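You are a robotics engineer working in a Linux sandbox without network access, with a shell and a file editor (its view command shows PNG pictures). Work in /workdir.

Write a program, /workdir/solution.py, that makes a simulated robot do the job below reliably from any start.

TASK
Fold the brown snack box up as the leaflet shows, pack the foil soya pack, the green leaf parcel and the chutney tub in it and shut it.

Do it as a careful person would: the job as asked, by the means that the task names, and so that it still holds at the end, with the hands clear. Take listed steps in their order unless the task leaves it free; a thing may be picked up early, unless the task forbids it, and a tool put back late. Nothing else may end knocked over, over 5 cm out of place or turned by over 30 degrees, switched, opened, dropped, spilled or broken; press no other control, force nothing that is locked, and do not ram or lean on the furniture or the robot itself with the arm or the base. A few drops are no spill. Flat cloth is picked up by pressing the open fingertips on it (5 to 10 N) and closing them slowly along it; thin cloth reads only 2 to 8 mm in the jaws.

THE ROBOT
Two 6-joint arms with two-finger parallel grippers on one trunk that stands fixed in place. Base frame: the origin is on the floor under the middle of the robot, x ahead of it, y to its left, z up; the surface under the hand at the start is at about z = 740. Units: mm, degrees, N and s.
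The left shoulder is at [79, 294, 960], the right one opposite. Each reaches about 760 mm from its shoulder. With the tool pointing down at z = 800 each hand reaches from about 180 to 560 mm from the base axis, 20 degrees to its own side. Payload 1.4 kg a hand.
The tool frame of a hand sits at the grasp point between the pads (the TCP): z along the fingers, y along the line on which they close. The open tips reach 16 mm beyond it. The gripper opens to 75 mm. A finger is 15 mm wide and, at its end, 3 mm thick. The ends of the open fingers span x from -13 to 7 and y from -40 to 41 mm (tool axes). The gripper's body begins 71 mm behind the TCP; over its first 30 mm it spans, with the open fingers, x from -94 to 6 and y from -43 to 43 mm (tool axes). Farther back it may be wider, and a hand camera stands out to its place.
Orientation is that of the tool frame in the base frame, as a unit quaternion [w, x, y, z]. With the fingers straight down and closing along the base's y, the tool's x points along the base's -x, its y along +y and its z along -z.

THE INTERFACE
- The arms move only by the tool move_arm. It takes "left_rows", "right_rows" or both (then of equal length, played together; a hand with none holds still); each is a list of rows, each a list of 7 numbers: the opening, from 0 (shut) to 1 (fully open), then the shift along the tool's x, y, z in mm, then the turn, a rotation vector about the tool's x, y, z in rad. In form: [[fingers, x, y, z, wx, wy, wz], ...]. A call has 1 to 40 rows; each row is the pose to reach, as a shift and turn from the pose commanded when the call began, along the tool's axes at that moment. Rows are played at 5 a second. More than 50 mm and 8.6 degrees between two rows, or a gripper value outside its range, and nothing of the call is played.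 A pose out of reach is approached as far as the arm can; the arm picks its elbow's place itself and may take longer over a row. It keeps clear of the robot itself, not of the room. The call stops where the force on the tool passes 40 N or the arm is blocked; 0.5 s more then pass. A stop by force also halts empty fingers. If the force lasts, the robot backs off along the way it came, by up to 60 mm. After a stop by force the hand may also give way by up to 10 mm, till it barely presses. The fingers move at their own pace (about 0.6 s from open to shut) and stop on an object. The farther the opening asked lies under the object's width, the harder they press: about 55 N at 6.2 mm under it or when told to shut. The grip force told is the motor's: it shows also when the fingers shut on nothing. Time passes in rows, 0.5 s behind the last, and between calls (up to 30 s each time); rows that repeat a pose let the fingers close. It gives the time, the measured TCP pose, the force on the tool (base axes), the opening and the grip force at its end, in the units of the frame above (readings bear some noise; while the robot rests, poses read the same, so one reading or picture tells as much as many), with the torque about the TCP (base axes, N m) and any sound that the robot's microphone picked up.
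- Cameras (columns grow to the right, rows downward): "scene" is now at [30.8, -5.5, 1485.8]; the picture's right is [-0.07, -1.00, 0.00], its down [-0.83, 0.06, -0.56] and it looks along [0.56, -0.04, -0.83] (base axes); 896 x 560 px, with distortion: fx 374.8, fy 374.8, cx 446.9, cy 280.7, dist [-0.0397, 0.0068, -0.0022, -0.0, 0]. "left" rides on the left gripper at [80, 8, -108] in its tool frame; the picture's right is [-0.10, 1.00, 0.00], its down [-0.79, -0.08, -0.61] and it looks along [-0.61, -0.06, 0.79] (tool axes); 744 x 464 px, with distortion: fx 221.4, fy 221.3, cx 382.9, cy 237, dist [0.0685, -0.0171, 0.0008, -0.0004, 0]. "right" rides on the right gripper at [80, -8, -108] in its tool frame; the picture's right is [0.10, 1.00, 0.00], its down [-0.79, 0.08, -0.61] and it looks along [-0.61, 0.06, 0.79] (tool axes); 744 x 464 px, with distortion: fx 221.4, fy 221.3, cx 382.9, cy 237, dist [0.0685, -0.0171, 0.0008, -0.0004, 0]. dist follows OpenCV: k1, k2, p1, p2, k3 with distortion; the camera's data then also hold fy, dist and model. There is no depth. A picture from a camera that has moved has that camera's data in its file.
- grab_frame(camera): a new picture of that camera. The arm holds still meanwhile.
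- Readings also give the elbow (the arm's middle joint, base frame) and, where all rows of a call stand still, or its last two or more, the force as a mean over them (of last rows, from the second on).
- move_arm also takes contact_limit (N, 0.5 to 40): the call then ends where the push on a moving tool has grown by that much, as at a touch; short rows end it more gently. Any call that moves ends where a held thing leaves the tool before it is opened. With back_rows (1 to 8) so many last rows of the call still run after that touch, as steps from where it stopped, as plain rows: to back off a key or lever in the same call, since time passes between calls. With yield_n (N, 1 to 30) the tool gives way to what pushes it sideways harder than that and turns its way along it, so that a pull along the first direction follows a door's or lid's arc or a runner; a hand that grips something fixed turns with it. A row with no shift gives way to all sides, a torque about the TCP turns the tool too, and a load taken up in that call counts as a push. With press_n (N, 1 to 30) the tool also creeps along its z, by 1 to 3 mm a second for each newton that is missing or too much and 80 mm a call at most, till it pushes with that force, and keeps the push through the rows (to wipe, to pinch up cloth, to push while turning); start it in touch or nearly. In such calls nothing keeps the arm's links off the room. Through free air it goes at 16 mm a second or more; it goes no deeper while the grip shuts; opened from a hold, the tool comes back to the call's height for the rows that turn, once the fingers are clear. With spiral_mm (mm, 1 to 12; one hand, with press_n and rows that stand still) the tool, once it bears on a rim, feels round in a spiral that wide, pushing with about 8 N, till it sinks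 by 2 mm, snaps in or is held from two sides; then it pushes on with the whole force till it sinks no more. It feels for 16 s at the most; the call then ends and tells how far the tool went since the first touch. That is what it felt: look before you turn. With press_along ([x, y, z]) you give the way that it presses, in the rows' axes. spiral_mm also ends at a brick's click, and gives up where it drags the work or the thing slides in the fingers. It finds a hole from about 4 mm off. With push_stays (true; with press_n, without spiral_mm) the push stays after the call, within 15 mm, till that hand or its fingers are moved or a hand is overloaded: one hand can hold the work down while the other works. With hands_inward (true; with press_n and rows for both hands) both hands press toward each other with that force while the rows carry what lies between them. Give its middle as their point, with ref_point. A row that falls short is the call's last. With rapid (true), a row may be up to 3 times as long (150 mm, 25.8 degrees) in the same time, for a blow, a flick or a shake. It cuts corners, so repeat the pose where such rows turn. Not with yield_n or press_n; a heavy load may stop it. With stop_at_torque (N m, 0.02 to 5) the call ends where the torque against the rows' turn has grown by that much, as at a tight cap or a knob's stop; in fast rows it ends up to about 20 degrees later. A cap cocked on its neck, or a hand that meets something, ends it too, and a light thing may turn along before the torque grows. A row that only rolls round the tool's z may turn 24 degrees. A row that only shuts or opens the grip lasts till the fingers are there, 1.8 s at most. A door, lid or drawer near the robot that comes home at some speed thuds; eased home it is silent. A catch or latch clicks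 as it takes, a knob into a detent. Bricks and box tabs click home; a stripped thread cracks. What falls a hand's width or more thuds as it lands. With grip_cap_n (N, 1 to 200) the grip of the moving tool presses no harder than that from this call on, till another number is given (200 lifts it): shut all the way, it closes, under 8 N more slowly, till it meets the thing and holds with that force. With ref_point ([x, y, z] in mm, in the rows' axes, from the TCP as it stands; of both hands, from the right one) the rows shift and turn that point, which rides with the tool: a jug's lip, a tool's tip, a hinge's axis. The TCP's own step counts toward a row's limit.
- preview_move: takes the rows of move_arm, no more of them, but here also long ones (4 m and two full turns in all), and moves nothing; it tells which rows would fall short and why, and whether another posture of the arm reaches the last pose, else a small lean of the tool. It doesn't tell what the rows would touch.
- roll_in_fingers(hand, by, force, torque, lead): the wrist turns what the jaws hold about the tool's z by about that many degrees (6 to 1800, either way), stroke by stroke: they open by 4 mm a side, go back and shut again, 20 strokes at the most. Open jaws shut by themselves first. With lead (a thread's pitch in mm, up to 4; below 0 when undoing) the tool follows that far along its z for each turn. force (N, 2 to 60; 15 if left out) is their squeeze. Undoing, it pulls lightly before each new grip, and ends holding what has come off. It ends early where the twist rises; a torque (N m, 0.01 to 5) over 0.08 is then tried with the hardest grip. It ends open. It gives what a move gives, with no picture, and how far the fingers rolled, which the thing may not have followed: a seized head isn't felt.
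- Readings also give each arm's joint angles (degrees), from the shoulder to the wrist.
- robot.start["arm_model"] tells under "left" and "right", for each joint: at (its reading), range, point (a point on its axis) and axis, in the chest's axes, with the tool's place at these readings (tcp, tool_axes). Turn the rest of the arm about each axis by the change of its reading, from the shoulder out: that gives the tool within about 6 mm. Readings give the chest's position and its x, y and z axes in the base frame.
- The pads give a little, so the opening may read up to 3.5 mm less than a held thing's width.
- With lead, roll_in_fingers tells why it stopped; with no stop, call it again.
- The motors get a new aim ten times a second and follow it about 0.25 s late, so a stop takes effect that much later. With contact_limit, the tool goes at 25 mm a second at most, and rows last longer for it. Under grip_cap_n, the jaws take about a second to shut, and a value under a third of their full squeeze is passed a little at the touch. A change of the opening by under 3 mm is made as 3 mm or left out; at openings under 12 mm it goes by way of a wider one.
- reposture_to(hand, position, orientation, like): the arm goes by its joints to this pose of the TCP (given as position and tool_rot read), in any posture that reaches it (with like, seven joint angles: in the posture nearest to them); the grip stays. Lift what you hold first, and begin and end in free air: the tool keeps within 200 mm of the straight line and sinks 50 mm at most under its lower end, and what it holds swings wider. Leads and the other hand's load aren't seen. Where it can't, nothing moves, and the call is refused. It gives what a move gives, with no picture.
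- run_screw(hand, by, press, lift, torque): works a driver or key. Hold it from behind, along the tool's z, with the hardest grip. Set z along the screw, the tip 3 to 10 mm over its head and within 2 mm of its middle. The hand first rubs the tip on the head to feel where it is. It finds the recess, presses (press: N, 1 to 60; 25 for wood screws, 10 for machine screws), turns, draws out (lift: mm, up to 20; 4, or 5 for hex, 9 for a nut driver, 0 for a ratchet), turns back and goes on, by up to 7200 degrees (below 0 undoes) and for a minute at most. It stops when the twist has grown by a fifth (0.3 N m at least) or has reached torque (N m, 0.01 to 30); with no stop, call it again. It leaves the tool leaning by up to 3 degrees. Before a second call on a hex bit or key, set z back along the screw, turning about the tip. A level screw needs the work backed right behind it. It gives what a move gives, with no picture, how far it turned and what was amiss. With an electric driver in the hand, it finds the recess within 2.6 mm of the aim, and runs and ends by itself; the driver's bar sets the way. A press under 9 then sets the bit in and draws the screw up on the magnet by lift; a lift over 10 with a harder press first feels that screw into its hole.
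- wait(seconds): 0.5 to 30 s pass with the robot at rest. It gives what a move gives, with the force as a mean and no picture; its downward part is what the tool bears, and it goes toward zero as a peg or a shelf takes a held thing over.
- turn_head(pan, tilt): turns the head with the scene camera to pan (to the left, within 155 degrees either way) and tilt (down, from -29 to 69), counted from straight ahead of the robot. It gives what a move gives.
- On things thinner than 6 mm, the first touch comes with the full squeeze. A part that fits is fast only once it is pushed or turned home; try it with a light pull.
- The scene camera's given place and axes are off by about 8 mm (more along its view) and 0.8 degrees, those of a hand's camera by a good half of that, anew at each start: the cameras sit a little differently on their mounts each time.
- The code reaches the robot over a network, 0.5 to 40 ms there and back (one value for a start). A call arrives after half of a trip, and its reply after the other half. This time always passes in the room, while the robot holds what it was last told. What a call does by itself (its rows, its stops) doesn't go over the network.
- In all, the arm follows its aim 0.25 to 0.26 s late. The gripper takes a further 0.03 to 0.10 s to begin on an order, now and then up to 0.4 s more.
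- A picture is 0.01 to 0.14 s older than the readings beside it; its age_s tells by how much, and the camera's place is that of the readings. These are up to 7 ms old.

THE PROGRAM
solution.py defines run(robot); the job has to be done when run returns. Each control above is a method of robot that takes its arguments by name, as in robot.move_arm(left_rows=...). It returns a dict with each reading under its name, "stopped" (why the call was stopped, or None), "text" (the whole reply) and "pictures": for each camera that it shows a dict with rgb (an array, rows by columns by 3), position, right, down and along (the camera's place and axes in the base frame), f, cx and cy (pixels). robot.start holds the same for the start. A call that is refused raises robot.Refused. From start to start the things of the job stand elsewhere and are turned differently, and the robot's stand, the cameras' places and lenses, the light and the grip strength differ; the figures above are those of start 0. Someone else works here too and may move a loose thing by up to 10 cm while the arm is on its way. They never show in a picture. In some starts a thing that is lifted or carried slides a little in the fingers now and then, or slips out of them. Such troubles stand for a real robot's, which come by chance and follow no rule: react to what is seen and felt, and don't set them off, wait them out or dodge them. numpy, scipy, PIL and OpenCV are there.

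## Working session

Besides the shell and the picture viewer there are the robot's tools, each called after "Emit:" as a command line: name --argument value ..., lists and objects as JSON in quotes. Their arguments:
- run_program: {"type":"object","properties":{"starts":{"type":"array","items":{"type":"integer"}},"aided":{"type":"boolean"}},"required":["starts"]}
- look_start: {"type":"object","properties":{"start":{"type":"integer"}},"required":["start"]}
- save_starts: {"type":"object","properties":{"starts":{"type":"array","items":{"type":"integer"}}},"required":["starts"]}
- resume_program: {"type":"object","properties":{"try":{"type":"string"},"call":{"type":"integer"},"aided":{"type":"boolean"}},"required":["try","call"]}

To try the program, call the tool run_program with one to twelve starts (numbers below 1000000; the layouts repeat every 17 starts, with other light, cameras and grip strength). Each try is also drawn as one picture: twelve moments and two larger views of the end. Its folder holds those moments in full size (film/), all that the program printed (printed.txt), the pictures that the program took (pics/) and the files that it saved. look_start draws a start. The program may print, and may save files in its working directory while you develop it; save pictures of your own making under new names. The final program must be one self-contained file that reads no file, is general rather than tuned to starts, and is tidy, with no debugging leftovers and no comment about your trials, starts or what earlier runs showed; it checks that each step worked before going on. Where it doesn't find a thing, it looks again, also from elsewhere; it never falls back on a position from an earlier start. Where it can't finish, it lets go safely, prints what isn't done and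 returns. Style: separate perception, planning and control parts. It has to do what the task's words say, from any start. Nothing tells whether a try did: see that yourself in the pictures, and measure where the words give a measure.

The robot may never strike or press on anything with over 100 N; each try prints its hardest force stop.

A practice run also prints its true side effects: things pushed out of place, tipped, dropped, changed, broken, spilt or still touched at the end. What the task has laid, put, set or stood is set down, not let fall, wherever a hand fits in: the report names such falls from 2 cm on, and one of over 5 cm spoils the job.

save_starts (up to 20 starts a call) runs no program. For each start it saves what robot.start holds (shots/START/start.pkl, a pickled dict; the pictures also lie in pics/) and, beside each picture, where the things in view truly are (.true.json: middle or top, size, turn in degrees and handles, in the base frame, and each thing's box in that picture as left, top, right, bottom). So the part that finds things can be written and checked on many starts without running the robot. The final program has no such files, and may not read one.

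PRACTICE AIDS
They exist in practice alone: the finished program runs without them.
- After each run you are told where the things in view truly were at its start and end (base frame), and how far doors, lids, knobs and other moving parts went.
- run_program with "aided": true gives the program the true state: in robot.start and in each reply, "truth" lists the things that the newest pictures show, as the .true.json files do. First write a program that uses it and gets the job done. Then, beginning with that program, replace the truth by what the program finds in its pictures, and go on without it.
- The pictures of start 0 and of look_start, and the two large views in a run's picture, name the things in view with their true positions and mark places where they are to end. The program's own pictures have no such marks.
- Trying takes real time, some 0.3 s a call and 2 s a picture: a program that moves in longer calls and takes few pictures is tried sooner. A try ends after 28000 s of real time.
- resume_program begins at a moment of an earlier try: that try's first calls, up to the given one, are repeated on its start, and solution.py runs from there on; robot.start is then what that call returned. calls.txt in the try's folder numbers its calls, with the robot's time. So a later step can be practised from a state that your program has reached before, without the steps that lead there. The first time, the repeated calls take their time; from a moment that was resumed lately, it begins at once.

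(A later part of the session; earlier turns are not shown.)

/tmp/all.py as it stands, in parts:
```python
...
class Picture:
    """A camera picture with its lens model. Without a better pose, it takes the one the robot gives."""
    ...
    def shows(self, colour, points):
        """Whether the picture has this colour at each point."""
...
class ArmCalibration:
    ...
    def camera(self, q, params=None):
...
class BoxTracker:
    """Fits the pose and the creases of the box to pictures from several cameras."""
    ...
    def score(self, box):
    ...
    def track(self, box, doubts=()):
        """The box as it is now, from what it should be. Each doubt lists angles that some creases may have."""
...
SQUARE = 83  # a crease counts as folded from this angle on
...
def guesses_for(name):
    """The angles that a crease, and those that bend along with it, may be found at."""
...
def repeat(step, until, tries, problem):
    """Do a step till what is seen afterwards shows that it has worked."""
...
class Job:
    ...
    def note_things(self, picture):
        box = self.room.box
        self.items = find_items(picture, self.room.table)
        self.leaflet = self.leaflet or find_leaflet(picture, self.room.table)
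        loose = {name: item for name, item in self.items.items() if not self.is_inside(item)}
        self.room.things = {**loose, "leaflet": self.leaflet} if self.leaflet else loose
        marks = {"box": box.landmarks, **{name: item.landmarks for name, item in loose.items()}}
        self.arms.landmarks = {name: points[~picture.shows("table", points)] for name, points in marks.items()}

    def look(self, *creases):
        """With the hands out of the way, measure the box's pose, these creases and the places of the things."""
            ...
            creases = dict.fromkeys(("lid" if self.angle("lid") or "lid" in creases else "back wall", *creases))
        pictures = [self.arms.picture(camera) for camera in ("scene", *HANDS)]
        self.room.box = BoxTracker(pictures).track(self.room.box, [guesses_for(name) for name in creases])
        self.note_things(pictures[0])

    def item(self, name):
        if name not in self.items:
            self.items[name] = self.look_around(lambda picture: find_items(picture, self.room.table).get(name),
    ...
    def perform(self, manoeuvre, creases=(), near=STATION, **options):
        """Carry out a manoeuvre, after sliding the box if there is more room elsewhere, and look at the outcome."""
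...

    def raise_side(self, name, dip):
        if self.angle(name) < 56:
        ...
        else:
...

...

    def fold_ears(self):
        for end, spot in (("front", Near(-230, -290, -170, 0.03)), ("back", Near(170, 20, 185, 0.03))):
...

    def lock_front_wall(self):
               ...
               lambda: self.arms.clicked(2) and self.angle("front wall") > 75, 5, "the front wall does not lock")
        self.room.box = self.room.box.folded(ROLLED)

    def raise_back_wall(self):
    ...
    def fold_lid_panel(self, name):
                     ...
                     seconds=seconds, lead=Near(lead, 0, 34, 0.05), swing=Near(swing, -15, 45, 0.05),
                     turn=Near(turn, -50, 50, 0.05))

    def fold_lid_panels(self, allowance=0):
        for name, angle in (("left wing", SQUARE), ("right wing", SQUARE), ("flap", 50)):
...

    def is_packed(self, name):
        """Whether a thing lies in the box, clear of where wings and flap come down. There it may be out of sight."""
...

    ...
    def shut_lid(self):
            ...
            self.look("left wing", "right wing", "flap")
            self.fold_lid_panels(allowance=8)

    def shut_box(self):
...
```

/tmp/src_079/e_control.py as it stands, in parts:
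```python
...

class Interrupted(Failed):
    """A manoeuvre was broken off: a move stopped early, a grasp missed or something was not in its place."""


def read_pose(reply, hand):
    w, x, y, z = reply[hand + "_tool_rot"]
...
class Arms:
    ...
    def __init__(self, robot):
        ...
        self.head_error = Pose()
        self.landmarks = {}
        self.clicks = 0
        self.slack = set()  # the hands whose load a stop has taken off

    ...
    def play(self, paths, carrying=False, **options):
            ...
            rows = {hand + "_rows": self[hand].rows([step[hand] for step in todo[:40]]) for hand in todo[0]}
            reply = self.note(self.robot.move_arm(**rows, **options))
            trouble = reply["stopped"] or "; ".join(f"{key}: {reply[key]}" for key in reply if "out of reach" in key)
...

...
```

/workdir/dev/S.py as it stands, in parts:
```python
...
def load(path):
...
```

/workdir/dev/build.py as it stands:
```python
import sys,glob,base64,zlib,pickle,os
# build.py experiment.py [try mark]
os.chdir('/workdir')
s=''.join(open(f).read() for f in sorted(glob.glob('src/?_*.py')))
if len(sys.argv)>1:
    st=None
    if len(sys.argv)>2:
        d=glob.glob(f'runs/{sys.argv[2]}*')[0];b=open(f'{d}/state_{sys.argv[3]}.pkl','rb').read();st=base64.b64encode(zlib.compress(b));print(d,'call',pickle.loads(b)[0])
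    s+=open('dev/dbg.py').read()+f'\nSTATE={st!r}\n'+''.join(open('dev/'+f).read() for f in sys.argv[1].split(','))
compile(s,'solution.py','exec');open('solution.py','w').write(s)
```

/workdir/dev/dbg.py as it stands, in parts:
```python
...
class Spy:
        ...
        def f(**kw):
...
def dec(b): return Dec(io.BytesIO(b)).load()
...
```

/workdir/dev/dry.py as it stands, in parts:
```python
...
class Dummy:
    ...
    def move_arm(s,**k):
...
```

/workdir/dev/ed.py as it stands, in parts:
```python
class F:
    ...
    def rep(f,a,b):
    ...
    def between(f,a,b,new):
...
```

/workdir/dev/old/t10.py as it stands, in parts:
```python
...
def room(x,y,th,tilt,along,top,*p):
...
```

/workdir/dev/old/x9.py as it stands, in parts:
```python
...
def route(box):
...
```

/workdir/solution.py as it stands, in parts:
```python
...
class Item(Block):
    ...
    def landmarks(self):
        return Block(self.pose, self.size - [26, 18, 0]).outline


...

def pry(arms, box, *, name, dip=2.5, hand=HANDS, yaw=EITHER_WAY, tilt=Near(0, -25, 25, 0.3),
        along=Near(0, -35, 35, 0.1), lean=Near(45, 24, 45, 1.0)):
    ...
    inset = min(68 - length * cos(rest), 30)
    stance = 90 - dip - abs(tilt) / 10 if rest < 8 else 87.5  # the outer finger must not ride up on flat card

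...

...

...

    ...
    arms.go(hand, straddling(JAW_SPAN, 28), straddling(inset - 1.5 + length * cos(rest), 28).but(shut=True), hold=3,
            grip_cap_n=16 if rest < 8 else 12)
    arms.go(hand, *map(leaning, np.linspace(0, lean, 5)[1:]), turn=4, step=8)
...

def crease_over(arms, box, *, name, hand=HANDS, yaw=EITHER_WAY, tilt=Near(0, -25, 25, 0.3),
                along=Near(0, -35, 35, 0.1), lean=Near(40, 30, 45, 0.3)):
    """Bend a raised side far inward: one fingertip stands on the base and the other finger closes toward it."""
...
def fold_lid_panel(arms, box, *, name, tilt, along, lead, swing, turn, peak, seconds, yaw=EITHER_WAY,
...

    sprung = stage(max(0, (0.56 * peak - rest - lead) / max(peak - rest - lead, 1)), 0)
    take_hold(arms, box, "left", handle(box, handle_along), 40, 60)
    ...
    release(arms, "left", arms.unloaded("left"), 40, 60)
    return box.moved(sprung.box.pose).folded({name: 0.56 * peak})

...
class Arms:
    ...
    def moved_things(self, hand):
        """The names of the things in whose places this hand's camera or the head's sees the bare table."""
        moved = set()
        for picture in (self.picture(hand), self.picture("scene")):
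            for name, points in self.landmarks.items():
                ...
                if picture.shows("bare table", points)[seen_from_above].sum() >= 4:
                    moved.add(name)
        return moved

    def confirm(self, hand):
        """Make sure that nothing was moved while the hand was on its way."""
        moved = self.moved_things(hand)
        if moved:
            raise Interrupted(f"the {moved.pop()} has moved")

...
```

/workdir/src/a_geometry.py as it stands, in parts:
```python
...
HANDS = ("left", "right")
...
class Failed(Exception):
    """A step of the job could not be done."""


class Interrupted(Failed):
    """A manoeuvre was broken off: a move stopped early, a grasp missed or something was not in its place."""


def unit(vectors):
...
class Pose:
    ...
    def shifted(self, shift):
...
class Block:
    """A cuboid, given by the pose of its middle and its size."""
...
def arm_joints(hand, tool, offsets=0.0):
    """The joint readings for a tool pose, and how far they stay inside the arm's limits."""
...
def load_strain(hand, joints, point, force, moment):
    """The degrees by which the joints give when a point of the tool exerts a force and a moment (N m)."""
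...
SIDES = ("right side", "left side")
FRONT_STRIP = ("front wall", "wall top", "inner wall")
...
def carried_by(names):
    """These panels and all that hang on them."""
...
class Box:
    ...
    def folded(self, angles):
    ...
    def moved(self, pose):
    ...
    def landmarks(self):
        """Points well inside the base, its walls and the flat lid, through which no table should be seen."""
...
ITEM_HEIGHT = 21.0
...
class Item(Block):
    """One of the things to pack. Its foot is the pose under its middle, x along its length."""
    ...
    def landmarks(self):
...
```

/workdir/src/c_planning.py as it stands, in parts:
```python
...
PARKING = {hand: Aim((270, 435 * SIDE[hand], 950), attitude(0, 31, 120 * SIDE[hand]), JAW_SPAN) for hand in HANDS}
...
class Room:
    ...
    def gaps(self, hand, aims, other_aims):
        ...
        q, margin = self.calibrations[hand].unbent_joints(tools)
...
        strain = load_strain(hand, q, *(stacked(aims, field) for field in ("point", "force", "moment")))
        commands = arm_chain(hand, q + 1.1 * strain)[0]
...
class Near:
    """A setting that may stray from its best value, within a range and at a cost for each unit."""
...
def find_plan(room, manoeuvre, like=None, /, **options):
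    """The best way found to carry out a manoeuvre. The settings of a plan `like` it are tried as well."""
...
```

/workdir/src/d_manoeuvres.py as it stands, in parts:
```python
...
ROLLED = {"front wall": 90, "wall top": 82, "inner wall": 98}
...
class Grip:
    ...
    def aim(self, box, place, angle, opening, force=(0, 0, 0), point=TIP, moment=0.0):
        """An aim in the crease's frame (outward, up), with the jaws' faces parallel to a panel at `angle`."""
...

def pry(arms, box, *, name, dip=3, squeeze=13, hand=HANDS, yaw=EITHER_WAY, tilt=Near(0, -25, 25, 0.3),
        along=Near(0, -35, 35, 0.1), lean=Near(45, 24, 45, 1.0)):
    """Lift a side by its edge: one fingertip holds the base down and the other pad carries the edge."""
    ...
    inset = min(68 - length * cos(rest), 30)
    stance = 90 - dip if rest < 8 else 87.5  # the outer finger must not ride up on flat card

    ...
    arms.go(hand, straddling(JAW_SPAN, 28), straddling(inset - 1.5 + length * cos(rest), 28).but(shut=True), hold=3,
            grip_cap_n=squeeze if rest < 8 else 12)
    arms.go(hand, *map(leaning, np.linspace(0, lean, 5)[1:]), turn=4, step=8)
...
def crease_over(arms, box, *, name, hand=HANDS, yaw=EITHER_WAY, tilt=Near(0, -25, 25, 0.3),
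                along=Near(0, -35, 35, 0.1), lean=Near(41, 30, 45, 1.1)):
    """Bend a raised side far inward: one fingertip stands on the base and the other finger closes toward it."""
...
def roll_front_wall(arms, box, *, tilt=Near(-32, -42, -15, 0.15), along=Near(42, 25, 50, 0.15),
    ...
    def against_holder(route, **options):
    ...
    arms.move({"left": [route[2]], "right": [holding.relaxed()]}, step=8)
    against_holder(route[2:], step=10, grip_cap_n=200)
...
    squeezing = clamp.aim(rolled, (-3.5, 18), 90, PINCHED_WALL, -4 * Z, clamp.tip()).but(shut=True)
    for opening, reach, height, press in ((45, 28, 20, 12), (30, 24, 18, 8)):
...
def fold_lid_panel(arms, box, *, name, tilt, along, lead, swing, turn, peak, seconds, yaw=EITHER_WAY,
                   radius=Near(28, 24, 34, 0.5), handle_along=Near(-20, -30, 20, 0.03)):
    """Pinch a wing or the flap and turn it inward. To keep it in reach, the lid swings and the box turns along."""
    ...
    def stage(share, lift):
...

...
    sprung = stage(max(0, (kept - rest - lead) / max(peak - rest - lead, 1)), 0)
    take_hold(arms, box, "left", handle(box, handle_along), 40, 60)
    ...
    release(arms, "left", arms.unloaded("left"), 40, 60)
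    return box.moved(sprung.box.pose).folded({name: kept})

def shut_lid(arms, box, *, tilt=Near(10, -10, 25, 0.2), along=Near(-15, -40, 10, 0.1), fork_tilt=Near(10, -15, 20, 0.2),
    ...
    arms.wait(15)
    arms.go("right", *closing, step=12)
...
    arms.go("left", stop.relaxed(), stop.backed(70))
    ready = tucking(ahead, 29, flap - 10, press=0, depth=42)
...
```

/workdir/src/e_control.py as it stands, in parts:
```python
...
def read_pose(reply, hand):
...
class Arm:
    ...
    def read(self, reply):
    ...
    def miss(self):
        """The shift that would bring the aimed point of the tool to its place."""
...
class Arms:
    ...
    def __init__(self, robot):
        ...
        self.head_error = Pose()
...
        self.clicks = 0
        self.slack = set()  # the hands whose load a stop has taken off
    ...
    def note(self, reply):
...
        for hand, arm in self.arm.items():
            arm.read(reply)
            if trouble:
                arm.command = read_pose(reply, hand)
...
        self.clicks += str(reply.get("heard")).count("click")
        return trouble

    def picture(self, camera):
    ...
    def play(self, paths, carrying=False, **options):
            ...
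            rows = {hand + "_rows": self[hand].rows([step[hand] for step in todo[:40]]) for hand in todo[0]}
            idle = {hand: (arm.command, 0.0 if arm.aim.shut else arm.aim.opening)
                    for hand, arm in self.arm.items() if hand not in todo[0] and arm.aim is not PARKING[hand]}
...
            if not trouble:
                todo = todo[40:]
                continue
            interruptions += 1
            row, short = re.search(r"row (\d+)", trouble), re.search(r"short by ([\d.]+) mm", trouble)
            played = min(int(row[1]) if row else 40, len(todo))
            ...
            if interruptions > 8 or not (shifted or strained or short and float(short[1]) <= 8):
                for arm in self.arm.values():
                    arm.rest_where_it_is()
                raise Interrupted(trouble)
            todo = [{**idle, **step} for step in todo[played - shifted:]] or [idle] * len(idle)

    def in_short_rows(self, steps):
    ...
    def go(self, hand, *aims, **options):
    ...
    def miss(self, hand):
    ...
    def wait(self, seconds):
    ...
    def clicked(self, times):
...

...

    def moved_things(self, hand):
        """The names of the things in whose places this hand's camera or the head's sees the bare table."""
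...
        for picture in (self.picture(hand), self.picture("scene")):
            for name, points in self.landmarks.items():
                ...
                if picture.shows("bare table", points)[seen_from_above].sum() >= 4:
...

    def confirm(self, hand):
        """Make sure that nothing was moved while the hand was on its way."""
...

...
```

```bash
cd /workdir/dev; cat ed.py; cat > /tmp/a.py <<'E'
from ed import F
with F('a') as f:
    f.rep('''    """A step of the job could not be done."""
''','''    """A step of the job could not be done."""


class Interrupted(Failed):
    """A manoeuvre was broken off: a move stopped early, a grasp missed or something was not in its place."""
''')
    f.rep('''        return Block(self.pose, self.size - [26, 18, 0]).outline''','''        """Points well inside its top face, through which no table should be seen."""
        return Block(self.foot.shifted((ITEM_HEIGHT - 3) * Z), self.size - [26, 22, 0]).outline''')
with F('c') as f:
    f.rep('''        strain = load_strain(hand, q, *(''','''        margin = np.minimum(margin, arm_joints(hand, tools)[1])
        strain = load_strain(hand, q, *(''')
with F('d') as f:
    f.rep("def pry(arms, box, *, name, dip=2.5, hand","def pry(arms, box, *, name, dip=3, squeeze=13, hand")
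    f.rep("90 - dip - abs(tilt) / 10 if rest","90 - dip if rest")
    f.rep("grip_cap_n=16 if rest < 8 else 12","grip_cap_n=squeeze if rest < 8 else 12")
    f.rep("lean=Near(40, 30, 45, 0.3)","lean=Near(41, 30, 45, 1.1)")
    f.rep('''    against_holder(route[2:], step=10, grip_cap_n=200)
''','''    against_holder(route[2:], step=10, grip_cap_n=200)
    arms.wait(10)
''')
    f.rep('''(0.56 * peak - rest - lead)''','''(kept - rest - lead)''')
    f.rep('''    sprung = stage(max(0,''','''    kept = (0.56 if name == "flap" else 0.6) * peak
    sprung = stage(max(0,''')
    f.rep("folded({name: 0.56 * peak})","folded({name: kept})")
    f.rep('''    arms.go("right", *closing, step=12)
''','''    arms.go("right", *closing, step=12)
    if np.linalg.norm(arms.miss("right")) > 22:
        raise Interrupted("the lid is held up")
''')
with F('e') as f:
    f.rep('''class Interrupted(Failed):
    """A manoeuvre was broken off: a move stopped early, a grasp missed or something was not in its place."""


''','')
    f.rep('''        self.landmarks = {}
''','''        self.landmarks, self.suspects = {}, set()
''')
    f.rep('''        for arm in self.arm.values():
            arm.read(reply)
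        self.clicks += str(reply.get("heard")).count("click")
        return reply
''','''        """Take in a reply. Gives the reason why the call ended early, if it did."""
        trouble = reply.get("stopped") or "; ".join(f"{key}: {reply[key]}" for key in reply if "out of reach" in key)
        for hand, arm in self.arm.items():
            arm.read(reply)
            if trouble:
                arm.command = read_pose(reply, hand)
                self.slack.add(hand)
        self.clicks += str(reply.get("heard")).count("click")
        return trouble
''')
    f.between('''            reply = self.note(self.robot.move_arm(''','''            row, short = re.search''','''            idle = {hand: (arm.command, 0.0 if arm.aim.shut else arm.aim.opening)
                    for hand, arm in self.arm.items() if hand not in todo[0] and arm.aim is not PARKING[hand]}
            trouble = self.note(self.robot.move_arm(**rows, **options))
            if not trouble:
                todo = todo[40:]
                continue
            interruptions += 1
''')
    f.rep('''    def moved_things(self, hand):''','''    def watch(self, landmarks):
        """Note the points that tell whether things have moved. After a false alarm, a thing is let off once."""
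        unmoved = {name for name in self.suspects & set(landmarks)
                   if np.linalg.norm(landmarks[name].mean(0) - self.landmarks[name].mean(0)) < 5}
        self.landmarks, self.suspects = {name: landmarks[name] for name in set(landmarks) - unmoved}, set()

    def moved_things(self, hand):''')
    f.rep('''        moved = set()
        for picture in''','''        self.suspects = set()
        for picture in''')
    f.rep('''                    moved.add(name)
        return moved
''','''                    self.suspects.add(name)
        return self.suspects
''')
    f.rep('''        moved = self.moved_things(hand)
        if moved:
            raise Interrupted(f"the {moved.pop()} has moved")''','''        if self.moved_things(hand):
            raise Interrupted(f"the {min(self.suspects)} has moved")''')
E
python - </tmp/a.py; sed -n '/def play/,/def in_short/p' ../src/e_control.py; python - <<'E'
from S import *
for d in sorted(glob.glob('../runs/085*')):
    log=pickle.load(open(d+'/log.pkl','rb'))
    for n,k,r in log:
        if k in('turn_head','reposture_to','wait') and (r.get('stopped') or any('out of reach' in a for a in r)): print(d,n,k,r.get('stopped'))
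E
```

```text
class F:
    def __init__(f,name): f.path=[p for p in __import__('glob').glob(f'/workdir/src/{name}*.py')+['/workdir/dev/'+name]][0];f.s=open(f.path).read()
    def __enter__(f): return f
    def __exit__(f,t,*a):
        if t is None: open(f.path,'w').write(f.s)
    def rep(f,a,b):
        assert f.s.count(a)==1,(f.s.count(a),a)
        f.s=f.s.replace(a,b)
    def between(f,a,b,new):
        assert f.s.count(a)==1,(f.s.count(a),a)
        i=f.s.index(a);j=f.s.index(b,i) if b else len(f.s);f.s=f.s[:i]+new+f.s[j:]
    def play(self, paths, carrying=False, **options):
        """Play paths of aims. After a stop that does no harm, the rest follows."""
        todo = [dict(zip(paths, step)) for step in zip(*(self[hand].commands(path) for hand, path in paths.items()))]
        at_work = all(path[-1].shut or path[-1].force.any() for path in paths.values())
        interruptions = 0
        while todo:
            todo = self.in_short_rows(todo)
            rows = {hand + "_rows": self[hand].rows([step[hand] for step in todo[:40]]) for hand in todo[0]}
            idle = {hand: (arm.command, 0.0 if arm.aim.shut else arm.aim.opening)
                    for hand, arm in self.arm.items() if hand not in todo[0] and arm.aim is not PARKING[hand]}
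            trouble = self.note(self.robot.move_arm(**rows, **options))
            if not trouble:
                todo = todo[40:]
                continue
            interruptions += 1
            row, short = re.search(r"row (\d+)", trouble), re.search(r"short by ([\d.]+) mm", trouble)
            played = min(int(row[1]) if row else 40, len(todo))
            shifted = "left the tool" in trouble and not carrying
            strained = "blocked" in trouble and at_work and not carrying and played == min(40, len(todo))
            if interruptions > 8 or not (shifted or strained or short and float(short[1]) <= 8):
                for arm in self.arm.values():
                    arm.rest_where_it_is()
                raise Interrupted(trouble)
            todo = [{**idle, **step} for step in todo[played - shifted:]] or [idle] * len(idle)

    def in_short_rows(self, steps):
../runs/085_start29 135 wait stopped (right hand): the force on the tool passed its limit at 55 N (the readings are from after the stop); the commanded pose is now the measured one
```

```bash
cd /workdir/dev; cat > /tmp/a.py <<'E'
from ed import F
with F('f') as f:
    f.rep('''self.arms.landmarks = {name: points[~picture.shows("table", points)] for name, points in marks.items()}''',
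          '''self.arms.watch({name: points[~picture.shows("table", points)] for name, points in marks.items()})''')
    f.between('''    def raise_side(self, name, dip):''','''    def fold_ears(self):''','''    def raise_side(self, name, dip=3, squeeze=13):
        if self.angle(name) < 56:
            self.perform(pry, carried_by([name]), name=name, dip=dip, squeeze=squeeze)
        else:
            self.perform(crease_over, carried_by([name]), name=name)

    def raise_sides(self):
        for name in sorted(SIDES, key=lambda name: find_plan(self.room, pry, name=name).penalty):
            ways = cycle([(3, 13), (2.5, 16), (4, 10), (2, 13), (3.5, 16)])
            repeat(lambda: self.raise_side(name, *next(ways)), lambda: self.angle(name) > SQUARE - 5, 18,
                   f"the {name} does not stay up")
        for name in SIDES:
            if self.angle(name) < SQUARE + 2:  # its ear would stand too high for the front wall to roll over
                self.raise_side(name)

''')
    f.rep('''        self.room.box = self.room.box.folded(ROLLED)
''','''        self.room.box = self.room.box.folded({**ROLLED, **dict.fromkeys(SIDES, 90)})
''')
    f.rep('''        pictures = [self.arms.picture(camera) for camera in ("scene", *HANDS)]
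        self.room.box = BoxTracker(pictures).track(self.room.box, [guesses_for(name) for name in creases])
''','''        pictures = [self.arms.picture(camera) for camera in ("scene", *HANDS)]
        tracker = BoxTracker(pictures)
        self.room.box = tracker.track(self.room.box, [guesses_for(name) for name in creases])
        if self.arms.clicked(2) and tracker.shows_front_wall_open(self.room.box):
            self.room.box, self.arms.clicks = tracker.track(self.room.box, [guesses_for("front wall")]), 0
''')
    f.between('''    def fold_lid_panels(self, allowance=0):''','''    def is_packed''','''    def fold_lid_panels(self):
        for name, angle in (("left wing", SQUARE), ("right wing", SQUARE), ("flap", 50)):
            repeat(lambda: self.fold_lid_panel(name), lambda: self.angle(name) > angle, 4,
                   f"the {name} does not stay in")

''')
    f.rep('''            self.fold_lid_panels(allowance=8)
''','''            for name, angle in (("left wing", 89), ("right wing", 89), ("flap", 42)):
                if self.angle(name) < angle:
                    self.fold_lid_panel(name)
''')
    f.rep('''                     turn=Near(turn, -50, 50, 0.05))
''','''                     turn=Near(turn, -50, 50, 0.05))
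        self.lock_front_wall()
''')
with F('b') as f:
    f.s+='''
    def shows_front_wall_open(self, box):
        sprung = [dict(zip(FRONT_STRIP, angles)) for angles in product((15, 35, 55), (45,), (40, 65))]
        return max(self.score(box.folded(angles)) for angles in sprung) > self.score(box) + 30
'''
E
python - </tmp/a.py
cat > /tmp/b.py <<'E'
from S import *
sprung = [dict(zip(FRONT_STRIP, angles)) for angles in product((15, 35, 55), (45,), (40, 65))]
for d in sorted(glob.glob('../runs/085*')):
    o=[]
    for p in sorted(glob.glob(d+'/look_*.pkl')):
        D=dec(open(p,'rb').read())
        b=D['est']
        if b.angles['front wall']<80: continue
        t=BoxTracker([Picture(*v) for v in D['views']])
        o.append('%d'%(max(t.score(b.folded(a)) for a in sprung)-t.score(b))+('!%d'%D['true'].angles['front wall'])*int(D['true'].angles['front wall']<80))
    print(d[8:],*o,flush=True)
E
OMP_NUM_THREADS=1 python - </tmp/b.py
```

```text
085_start17 -355 -350 -310 -316 -406 -404 -421 -425 -422 -424 -411
085_start19 -315 -328 -290 -283 -408 -384 -394 -390 -388 -394 -369
085_start21 -382 -408 -322 -332 -480 -457 -463 -458 -451 -463 -474
085_start25 -312 -306 -316 -365 -355 -385 -363 -363 -368 -361 -361 -350 -354 -316 -314 -298 -297
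085_start27 -386 -383 -307 -314 -438 -386 -409 -408 -440 -444 -438
085_start29 -310 -321 -258 -266 -418 368!51 615!18 629!18 611!18 620!18 615!18 83!14 54!14 46!12 456!12
085_start31 -355 -330 -307 -292 -389 -399 -410 -408 -410 -407 -393
085_start35 -389 -348 -332 -350 -502 -461 -484 -468 -464 -471 -467
085_start40 -294 -312 -249 -255 -411 -370 -384 -382 -382 -377 -362
085_start41 -291 -284 -256 -257 -396 -356 -375 -376 -368 -366 -370 -357
085_start43 -245 -267 -218 -198 -364 -317 -322 -317 -324 -309 -292
085_start49 -378 -353 -242 -230 -399 -342 -365 -350 -346 -339 -321
```

```bash
cd /workdir/dev; cat > /tmp/c.py <<'E'
from S import *
from collections import Counter
C=Counter()
for p in sorted(glob.glob('../runs/08[3-5]*/locate_*.pkl')+glob.glob('../runs/08[3-5]*/confirm_*.pkl')+glob.glob('../runs/085*/look_*.pkl')[::5]):
    D=load(p)
    for name,it in D['items'].items():
        it=Item(name,it.foot)
        for k,pic in enumerate(D['pics']):
            pts=it.landmarks
            ab=unit(pic.camera.p-pts)[:,2]>.45
            c=int(pic.shows('bare table',pts)[ab].sum());C[name,c]+=1
            if c>=3: print(p[8:],k,name,c)
print(sorted(C.items()))
E
OMP_NUM_THREADS=1 python - </tmp/c.py
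```

```text
[(('chutney tub', 0), 288), (('foil soya pack', 0), 288), (('green leaf parcel', 0), 288)]
```

```bash
cd /workdir/dev; OMP_NUM_THREADS=1 Q=15 timeout 550 python dry.py 12 2>&1 | tail -30 | cut -c1-200; python build.py w.py
```

```text
LAYOUT 12 table 250.0 455.0 leaflet [698. -56.] 4 439
   set_a   pry   pry   pry   creas   slide   pry   pry   pry   creas   fold_   fold_   fold_   fold_   slide   roll_   raise   slide   fold_   slide   fold_   fold_   pack   pack   pack   shut_   call
```

Emit:
run_program --starts '[25,29,37,22,45,30,50,38,44,48,42,46]' --aided true

```text
start 25: the program ran to its end; ended at 1361 s after 753 calls; force stops 0; side effects: none; picture: runs/088_start25/film.png
truly, at the start (base frame, mm): brown snack box middle [531.0, -222.0, 741.0], turned 171.0 degrees; foil soya pack middle [488.0, 217.0, 750.0], turned 140.0 degrees; brown snack box inside top [531.0, -224.0, 743.0], turned 171.0 degrees; green leaf parcel middle [473.0, 99.0, 750.0], turned 20.0 degrees; chutney tub middle [680.0, 16.0, 750.0], turned -6.0 degrees; brown snack box right side middle [419.0, -205.0, 741.0], turned to 0.0 degrees (shut 90.0, open 0.0); brown snack box right front ear middle [438.0, -89.0, 741.0], turned to -0.0 degrees (shut 90.0, open 0.0); brown snack box right back ear middle [401.0, -321.0, 741.0], turned to 0.0 degrees (shut 90.0, open 0.0); brown snack box front wall middle [549.0, -106.0, 741.0], turned to -0.0 degrees (shut 90.0, open 0.0); cup rack middle [415.0, 785.0, 748.0], turned -90.0 degrees; brown snack box wall top middle [554.0, -76.0, 741.0], turned to -0.0 degrees (shut 90.0, open 0.0); brown snack box back wall middle [513.0, -339.0, 741.0], turned to -0.0 degrees (shut 90.0, open 0.0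); brown snack box inner wall middle [559.0, -47.0, 741.0], turned to -0.0 degrees (shut 90.0, open 0.0); brown snack box right lid wing middle [393.0, -438.0, 741.0], turned to 0.0 degrees (shut 90.0, open 0.0); brown snack box lid middle [495.0, -451.0, 741.0], turned to 0.0 degrees (shut 90.0, open 0.0); brown snack box left side middle [643.0, -240.0, 741.0], turned to 0.0 degrees (shut 90.0, open 0.0)
truly, at the end (base frame, mm): brown snack box middle [391.0, -9.0, 741.0], turned 154.0 degrees; foil soya pack middle [486.0, 272.0, 750.0], turned -180.0 degrees; brown snack box inside top [390.0, -10.0, 743.0], turned 154.0 degrees; green leaf parcel middle [363.0, 253.0, 750.0], turned -47.0 degrees; chutney tub middle [490.0, 205.0, 750.0], turned -7.0 degrees; brown snack box lid flap middle [242.0, -314.0, 742.0], turned to 0.0 degrees (shut 90.0, open 0.0); brown snack box left lid wing middle [381.0, -265.0, 742.0], turned to 0.2 degrees (shut 90.0, open 0.0); brown snack box lid middle [290.0, -217.0, 741.0], turned to 0.0 degrees (shut 90.0, open 0.0); brown snack box right lid wing middle [196.0, -175.0, 742.0], turned to 0.0 degrees (shut 90.0, open 0.0); brown snack box back wall middle [339.0, -115.0, 741.0], turned to -0.0 degrees (shut 90.0, open 0.0); brown snack box left back ear middle [403.0, -113.0, 768.0], turned to 89.6 degrees (shut 90.0, open 0.0); brown snack box right back ear middle [300.0, -62.0, 769.0], turned to 90.6 degrees (shut 90.0, open 0.0); brown snack box right front ear middle [378.0, 96.0, 769.0], turned to 89.6 degrees (shut 90.0, open 0.0); cup rack middle [415.0, 785.0, 748.0], turned -90.0 degrees
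truly, parts that move: brown snack box right side turns from 90 (shut) to 0 (open) degrees: 0 at the start, 0 to 146.3 on the way, 88.3 at the end; brown snack box right front ear turns from 90 (shut) to 0 (open) degrees: -0 at the start, -21.4 to 162.2 on the way, 89.6 at the end; brown snack box right back ear turns from 90 (shut) to 0 (open) degrees: 0 at the start, -21.6 to 162.8 on the way, 90.6 at the end; brown snack box front wall turns from 90 (shut) to 0 (open) degrees: -0 at the start, -1 to 89.9 on the way, 89.8 at the end; brown snack box wall top turns from 90 (shut) to 0 (open) degrees: -0 at the start, -0 to 96.4 on the way, 69.5 at the end; brown snack box back wall turns from 90 (shut) to 0 (open) degrees: -0 at the start, -2.2 to 1.3 on the way, -0 at the end; brown snack box inner wall turns from 90 (shut) to 0 (open) degrees: -0 at the start, -0 to 109.6 on the way, 109 at the end; brown snack box right lid wing turns from 90 (shut) to 0 (open) degrees: 0 at the start, 0 to 0 on the way, 0 at the end

start 29: the program ran to its end; ended at 1398 s after 708 calls; force stops 1, the hardest at 40 N; side effects: none; picture: runs/088_start29/film.png
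truly, at the start (base frame, mm): brown snack box middle [428.0, -80.0, 741.0], turned -160.0 degrees; foil soya pack middle [350.0, 214.0, 750.0], turned 130.0 degrees; brown snack box inside top [429.0, -82.0, 743.0], turned -160.0 degrees; green leaf parcel middle [532.0, 286.0, 750.0], turned 82.0 degrees; chutney tub middle [564.0, 159.0, 750.0], turned -69.0 degrees; brown snack box right side middle [322.0, -119.0, 741.0], turned to 0.0 degrees (shut 90.0, open 0.0); brown snack box right front ear middle [281.0, -9.0, 741.0], turned to -0.0 degrees (shut 90.0, open 0.0); brown snack box right back ear middle [363.0, -229.0, 741.0], turned to 0.0 degrees (shut 90.0, open 0.0); brown snack box front wall middle [387.0, 31.0, 741.0], turned to -0.0 degrees (shut 90.0, open 0.0); brown snack box wall top middle [377.0, 59.0, 741.0], turned to -0.0 degrees (shut 90.0, open 0.0); brown snack box inner wall middle [366.0, 87.0, 741.0], turned to -0.0 degrees (shut 90.0, open 0.0); brown snack box back wall middle [469.0, -191.0, 741.0], turned to -0.0 degrees (shut 90.0, open 0.0); brown snack box left side middle [534.0, -41.0, 741.0], turned to 0.0 degrees (shut 90.0, open 0.0); brown snack box left front ear middle [493.0, 70.0, 741.0], turned to -0.0 degrees (shut 90.0, open 0.0); brown snack box right lid wing middle [413.0, -336.0, 741.0], turned to 0.0 degrees (shut 90.0, open 0.0); brown snack box left back ear middle [575.0, -151.0, 741.0], turned to 0.0 degrees (shut 90.0, open 0.0)
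truly, at the end (base frame, mm): brown snack box middle [394.0, -63.0, 741.0], turned 152.0 degrees; foil soya pack middle [348.0, 217.0, 750.0], turned 129.0 degrees; brown snack box inside top [393.0, -65.0, 743.0], turned 152.0 degrees; green leaf parcel middle [532.0, 286.0, 750.0], turned 82.0 degrees; chutney tub middle [449.0, 253.0, 750.0], turned -73.0 degrees; brown snack box lid flap middle [235.0, -363.0, 742.0], turned to 0.0 degrees (shut 90.0, open 0.0); brown snack box left lid wing middle [375.0, -319.0, 742.0], turned to 0.2 degrees (shut 90.0, open 0.0); brown snack box lid middle [285.0, -268.0, 741.0], turned to -0.0 degrees (shut 90.0, open 0.0); brown snack box right lid wing middle [193.0, -222.0, 742.0], turned to 0.0 degrees (shut 90.0, open 0.0); brown snack box back wall middle [338.0, -168.0, 741.0], turned to -0.0 degrees (shut 90.0, open 0.0); brown snack box left back ear middle [402.0, -170.0, 768.0], turned to 84.9 degrees (shut 90.0, open 0.0); brown snack box right back ear middle [301.0, -114.0, 769.0], turned to 90.5 degrees (shut 90.0, open 0.0)
truly, parts that move: brown snack box right side turns from 90 (shut) to 0 (open) degrees: 0 at the start, 0 to 159.6 on the way, 88.3 at the end; brown snack box right front ear turns from 90 (shut) to 0 (open) degrees: -0 at the start, -74.2 to 161.3 on the way, 89.6 at the end; brown snack box right back ear turns from 90 (shut) to 0 (open) degrees: 0 at the start, -74.2 to 163 on the way, 90.5 at the end; brown snack box front wall turns from 90 (shut) to 0 (open) degrees: -0 at the start, -1.6 to 90.3 on the way, 89.9 at the end; brown snack box wall top turns from 90 (shut) to 0 (open) degrees: -0 at the start, -0.2 to 97.1 on the way, 69.5 at the end; brown snack box inner wall turns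 from 90 (shut) to 0 (open) degrees: -0 at the start, -0 to 110.5 on the way, 109.1 at the end; brown snack box back wall turns from 90 (shut) to 0 (open) degrees: -0 at the start, -3.6 to 0.4 on the way, -0 at the end; brown snack box left side turns from 90 (shut) to 0 (open) degrees: 0 at the start, 0 to 162.1 on the way, 90 at the end

start 37: the program ran to its end; ended at 1503 s after 805 calls; force stops 0; side effects: none; picture: runs/088_start37/film.png
truly, at the start (base frame, mm): brown snack box middle [509.0, -126.0, 741.0], turned 172.0 degrees; foil soya pack middle [446.0, 175.0, 750.0], turned 6.0 degrees; brown snack box inside top [509.0, -128.0, 743.0], turned 172.0 degrees; green leaf parcel middle [575.0, 243.0, 750.0], turned 90.0 degrees; chutney tub middle [635.0, 39.0, 750.0], turned -131.0 degrees; brown snack box right side middle [397.0, -111.0, 741.0], turned to 0.0 degrees (shut 90.0, open 0.0); brown snack box right back ear middle [382.0, -227.0, 741.0], turned to 0.0 degrees (shut 90.0, open 0.0); brown snack box right front ear middle [413.0, 6.0, 741.0], turned to -0.0 degrees (shut 90.0, open 0.0); brown snack box inner wall middle [533.0, 50.0, 741.0], turned to -0.0 degrees (shut 90.0, open 0.0); brown snack box back wall middle [493.0, -243.0, 741.0], turned to -0.0 degrees (shut 90.0, open 0.0); brown snack box front wall middle [525.0, -9.0, 741.0], turned to -0.0 degrees (shut 90.0, open 0.0); brown snack box wall top middle [529.0, 21.0, 741.0], turned to -0.0 degrees (shut 90.0, open 0.0); brown snack box right lid wing middle [376.0, -345.0, 741.0], turned to 0.0 degrees (shut 90.0, open 0.0); brown snack box lid middle [478.0, -355.0, 741.0], turned to 0.0 degrees (shut 90.0, open 0.0); brown snack box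 left side middle [621.0, -141.0, 741.0], turned to 0.0 degrees (shut 90.0, open 0.0); brown snack box left back ear middle [606.0, -257.0, 741.0], turned to 0.0 degrees (shut 90.0, open 0.0)
truly, at the end (base frame, mm): brown snack box back wall middle [404.0, -90.0, 768.0], turned to 87.8 degrees (shut 90.0, open 0.0); brown snack box wall top middle [402.0, 91.0, 795.0], turned to 78.5 degrees (shut 90.0, open 0.0); cup rack middle [415.0, 785.0, 748.0], turned -90.0 degrees; brown snack box front wall middle [402.0, 95.0, 768.0], turned to 89.6 degrees (shut 90.0, open 0.0); brown snack box inner wall middle [402.0, 88.0, 770.0], turned to 100.5 degrees (shut 90.0, open 0.0)
truly, parts that move: brown snack box right side turns from 90 (shut) to 0 (open) degrees: 0 at the start, 0 to 151.8 on the way, 89.7 at the end; brown snack box right back ear turns from 90 (shut) to 0 (open) degrees: 0 at the start, -43.5 to 162.7 on the way, 89.9 at the end; brown snack box right front ear turns from 90 (shut) to 0 (open) degrees: -0 at the start, -43.1 to 163.1 on the way, 89.6 at the end; brown snack box inner wall turns from 90 (shut) to 0 (open) degrees: -0 at the start, -0 to 109.7 on the way, 100.5 at the end; brown snack box back wall turns from 90 (shut) to 0 (open) degrees: -0 at the start, -2.7 to 90.5 on the way, 87.8 at the end; brown snack box front wall turns from 90 (shut) to 0 (open) degrees: -0 at the start, -1.8 to 90.3 on the way, 89.6 at the end; brown snack box wall top turns from 90 (shut) to 0 (open) degrees: -0 at the start, -0.1 to 87.9 on the way, 78.5 at the end; brown snack box right lid wing turns from 90 (shut) to 0 (open) degrees: 0 at the start, -10.1 to 152 on the way, 90.3 at the end

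start 22: the program ran to its end; ended at 1384 s after 777 calls; force stops 0; side effects: none; picture: runs/088_start22/film.png
truly, at the start (base frame, mm): brown snack box middle [366.0, -126.0, 741.0], turned 160.0 degrees; foil soya pack middle [597.0, 176.0, 750.0], turned 158.0 degrees; brown snack box inside top [365.0, -128.0, 743.0], turned 160.0 degrees; green leaf parcel middle [505.0, 283.0, 750.0], turned -13.0 degrees; chutney tub middle [414.0, 157.0, 750.0], turned 177.0 degrees; brown snack box right side middle [259.0, -88.0, 741.0], turned to 0.0 degrees (shut 90.0, open 0.0); brown snack box right front ear middle [299.0, 23.0, 741.0], turned to -0.0 degrees (shut 90.0, open 0.0); brown snack box right back ear middle [220.0, -199.0, 741.0], turned to 0.0 degrees (shut 90.0, open 0.0); brown snack box inner wall middle [426.0, 41.0, 741.0], turned to -0.0 degrees (shut 90.0, open 0.0); brown snack box front wall middle [406.0, -15.0, 741.0], turned to -0.0 degrees (shut 90.0, open 0.0); brown snack box wall top middle [416.0, 13.0, 741.0], turned to -0.0 degrees (shut 90.0, open 0.0); brown snack box back wall middle [326.0, -237.0, 741.0], turned to -0.0 degrees (shut 90.0, open 0.0); brown snack box left side middle [472.0, -164.0, 741.0], turned to -0.0 degrees (shut 90.0, open 0.0); brown snack box right lid wing middle [190.0, -313.0, 741.0], turned to 0.0 degrees (shut 90.0, open 0.0); brown snack box left front ear middle [512.0, -53.0, 741.0], turned to -0.0 degrees (shut 90.0, open 0.0); brown snack box left back ear middle [433.0, -275.0, 741.0], turned to 0.0 degrees (shut 90.0, open 0.0)
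truly, at the end (base frame, mm): brown snack box back wall middle [400.0, -112.0, 768.0], turned to 87.7 degrees (shut 90.0, open 0.0); brown snack box wall top middle [388.0, 69.0, 795.0], turned to 83.6 degrees (shut 90.0, open 0.0); brown snack box front wall middle [388.0, 72.0, 768.0], turned to 89.5 degrees (shut 90.0, open 0.0); brown snack box inner wall middle [388.0, 65.0, 769.0], turned to 95.6 degrees (shut 90.0, open 0.0); brown snack box lid flap middle [389.0, 61.0, 770.0], turned to 86.6 degrees (shut 90.0, open 0.0)
truly, parts that move: brown snack box right side turns from 90 (shut) to 0 (open) degrees: 0 at the start, 0 to 159.3 on the way, 89.4 at the end; brown snack box right front ear turns from 90 (shut) to 0 (open) degrees: -0 at the start, -68.5 to 163.1 on the way, 89.6 at the end; brown snack box right back ear turns from 90 (shut) to 0 (open) degrees: 0 at the start, -68.8 to 161.9 on the way, 89.5 at the end; brown snack box inner wall turns from 90 (shut) to 0 (open) degrees: -0 at the start, -0 to 109.3 on the way, 95.6 at the end; brown snack box front wall turns from 90 (shut) to 0 (open) degrees: -0 at the start, -3.4 to 90.4 on the way, 89.5 at the end; brown snack box wall top turns from 90 (shut) to 0 (open) degrees: -0 at the start, -0.2 to 92 on the way, 83.6 at the end; brown snack box back wall turns from 90 (shut) to 0 (open) degrees: -0 at the start, -5.8 to 90.5 on the way, 87.7 at the end; brown snack box left side turns from 90 (shut) to 0 (open) degrees: -0 at the start, -0 to 160.4 on the way, 89.8 at the end

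start 45: the program ran to its end; ended at 370 s after 280 calls; force stops 0; side effects: none; picture: runs/088_start45/film.png
truly, at the start (base frame, mm): brown snack box middle [463.0, -282.0, 741.0], turned -161.0 degrees; foil soya pack middle [497.0, 146.0, 750.0], turned -157.0 degrees; brown snack box inside top [464.0, -284.0, 743.0], turned -161.0 degrees; green leaf parcel middle [654.0, -138.0, 750.0], turned 119.0 degrees; chutney tub middle [614.0, 34.0, 750.0], turned -17.0 degrees; brown snack box right front ear middle [318.0, -209.0, 741.0], turned to -0.0 degrees (shut 90.0, open 0.0); brown snack box right side middle [356.0, -320.0, 741.0], turned to 0.0 degrees (shut 90.0, open 0.0); brown snack box front wall middle [424.0, -171.0, 741.0], turned to -0.0 degrees (shut 90.0, open 0.0); brown snack box wall top middle [414.0, -142.0, 741.0], turned to -0.0 degrees (shut 90.0, open 0.0); brown snack box inner wall middle [404.0, -115.0, 741.0], turned to -0.0 degrees (shut 90.0, open 0.0); brown snack box right back ear middle [396.0, -431.0, 741.0], turned to 0.0 degrees (shut 90.0, open 0.0); brown snack box left front ear middle [531.0, -134.0, 741.0], turned to -0.0 degrees (shut 90.0, open 0.0); brown snack box back wall middle [502.0, -394.0, 741.0], turned to -0.0 degrees (shut 90.0, open 0.0); brown snack box left side middle [570.0, -245.0, 741.0], turned to 0.0 degrees (shut 90.0, open 0.0); brown snack box left back ear middle [609.0, -356.0, 741.0], turned to 0.0 degrees (shut 90.0, open 0.0); brown snack box right lid wing middle [444.0, -538.0, 741.0], turned to 0.0 degrees (shut 90.0, open 0.0)
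truly, at the end (base frame, mm): brown snack box middle [463.0, -282.0, 741.0], turned -161.0 degrees; foil soya pack middle [492.0, 248.0, 750.0], turned 180.0 degrees; brown snack box inside top [464.0, -284.0, 743.0], turned -161.0 degrees; green leaf parcel middle [331.0, 208.0, 750.0], turned 127.0 degrees; chutney tub middle [380.0, 244.0, 750.0], turned -34.0 degrees; brown snack box right back ear middle [396.0, -431.0, 741.0], turned to 0.0 degrees (shut 90.0, open 0.0); brown snack box right side middle [356.0, -320.0, 741.0], turned to 0.0 degrees (shut 90.0, open 0.0); brown snack box right lid wing middle [444.0, -538.0, 741.0], turned to 0.0 degrees (shut 90.0, open 0.0); brown snack box right front ear middle [318.0, -209.0, 741.0], turned to -0.0 degrees (shut 90.0, open 0.0); brown snack box back wall middle [502.0, -394.0, 741.0], turned to -0.0 degrees (shut 90.0, open 0.0); brown snack box lid middle [540.0, -500.0, 741.0], turned to 0.0 degrees (shut 90.0, open 0.0); brown snack box front wall middle [424.0, -171.0, 741.0], turned to -0.0 degrees (shut 90.0, open 0.0); cup rack middle [415.0, 735.0, 748.0], turned -90.0 degrees; brown snack box wall top middle [414.0, -142.0, 741.0], turned to -0.0 degrees (shut 90.0, open 0.0); brown snack box inner wall middle [404.0, -115.0, 741.0], turned to -0.0 degrees (shut 90.0, open 0.0); brown snack box lid flap middle [576.0, -603.0, 741.0], turned to 0.0 degrees (shut 90.0, open 0.0)
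truly, parts that move: brown snack box right front ear turns from 90 (shut) to 0 (open) degrees: -0 at the start, -0 to -0 on the way, -0 at the end; brown snack box right side turns from 90 (shut) to 0 (open) degrees: 0 at the start, 0 to 0 on the way, 0 at the end; brown snack box front wall turns from 90 (shut) to 0 (open) degrees: -0 at the start, -0 to -0 on the way, -0 at the end; brown snack box wall top turns from 90 (shut) to 0 (open) degrees: -0 at the start, -0 to -0 on the way, -0 at the end; brown snack box inner wall turns from 90 (shut) to 0 (open) degrees: -0 at the start, -0 to -0 on the way, -0 at the end; brown snack box right back ear turns from 90 (shut) to 0 (open) degrees: 0 at the start, 0 to 0 on the way, 0 at the end; brown snack box left front ear turns from 90 (shut) to 0 (open) degrees: -0 at the start, -0 to -0 on the way, -0 at the end; brown snack box back wall turns from 90 (shut) to 0 (open) degrees: -0 at the start, -0 to -0 on the way, -0 at the end

start 30: the program ran to its end; ended at 1490 s after 820 calls; force stops 1, the hardest at 42 N; side effects: none; picture: runs/088_start30/film.png
truly, at the start (base frame, mm): brown snack box middle [336.0, -7.0, 741.0], turned 178.0 degrees; foil soya pack middle [253.0, 271.0, 750.0], turned -18.0 degrees; brown snack box inside top [336.0, -8.0, 743.0], turned 178.0 degrees; green leaf parcel middle [529.0, 103.0, 750.0], turned 127.0 degrees; chutney tub middle [552.0, -9.0, 750.0], turned -69.0 degrees; brown snack box back wall middle [332.0, -125.0, 741.0], turned to -0.0 degrees (shut 90.0, open 0.0); brown snack box right back ear middle [219.0, -120.0, 741.0], turned to 0.0 degrees (shut 90.0, open 0.0); brown snack box left back ear middle [445.0, -128.0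, 741.0], turned to 0.0 degrees (shut 90.0, open 0.0); brown snack box right side middle [223.0, -3.0, 741.0], turned to 0.0 degrees (shut 90.0, open 0.0); brown snack box left side middle [449.0, -10.0, 741.0], turned to 0.0 degrees (shut 90.0, open 0.0); brown snack box lid middle [328.0, -238.0, 741.0], turned to 0.0 degrees (shut 90.0, open 0.0); brown snack box right lid wing middle [225.0, -238.0, 741.0], turned to 0.0 degrees (shut 90.0, open 0.0); brown snack box left lid wing middle [431.0, -245.0, 741.0], turned to 0.0 degrees (shut 90.0, open 0.0); brown snack box front wall middle [340.0, 112.0, 741.0], turned to -0.0 degrees (shut 90.0, open 0.0); brown snack box inner wall middle [341.0, 171.0, 741.0], turned to -0.0 degrees (shut 90.0, open 0.0); brown snack box wall top middle [340.0, 142.0, 741.0], turned to -0.0 degrees (shut 90.0, open 0.0)
truly, at the end (base frame, mm): brown snack box back wall middle [397.0, -103.0, 768.0], turned to 87.8 degrees (shut 90.0, open 0.0); brown snack box wall top middle [380.0, 77.0, 795.0], turned to 83.5 degrees (shut 90.0, open 0.0); brown snack box front wall middle [379.0, 80.0, 768.0], turned to 89.5 degrees (shut 90.0, open 0.0); brown snack box inner wall middle [380.0, 73.0, 769.0], turned to 95.7 degrees (shut 90.0, open 0.0); brown snack box lid flap middle [381.0, 69.0, 766.0], turned to 85.4 degrees (shut 90.0, open 0.0)
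truly, parts that move: brown snack box back wall turns from 90 (shut) to 0 (open) degrees: -0 at the start, -2 to 90.5 on the way, 87.8 at the end; brown snack box right back ear turns from 90 (shut) to 0 (open) degrees: 0 at the start, -54.6 to 162.9 on the way, 89.7 at the end; brown snack box left back ear turns from 90 (shut) to 0 (open) degrees: 0 at the start, -58.7 to 158.2 on the way, 89.5 at the end; brown snack box right side turns from 90 (shut) to 0 (open) degrees: 0 at the start, 0 to 154.9 on the way, 89.7 at the end; brown snack box left side turns from 90 (shut) to 0 (open) degrees: 0 at the start, 0 to 156.2 on the way, 89.6 at the end; brown snack box lid turns from 90 (shut) to 0 (open) degrees: 0 at the start, -3.2 to 94.4 on the way, 94.4 at the end; brown snack box right lid wing turns from 90 (shut) to 0 (open) degrees: 0 at the start, 0 to 153 on the way, 91 at the end; brown snack box left lid wing turns from 90 (shut) to 0 (open) degrees: 0 at the start, 0 to 154.9 on the way, 92.2 at the end

start 50: the program ran to its end; ended at 1383 s after 740 calls; force stops 0; side effects: none; picture: runs/088_start50/film.png
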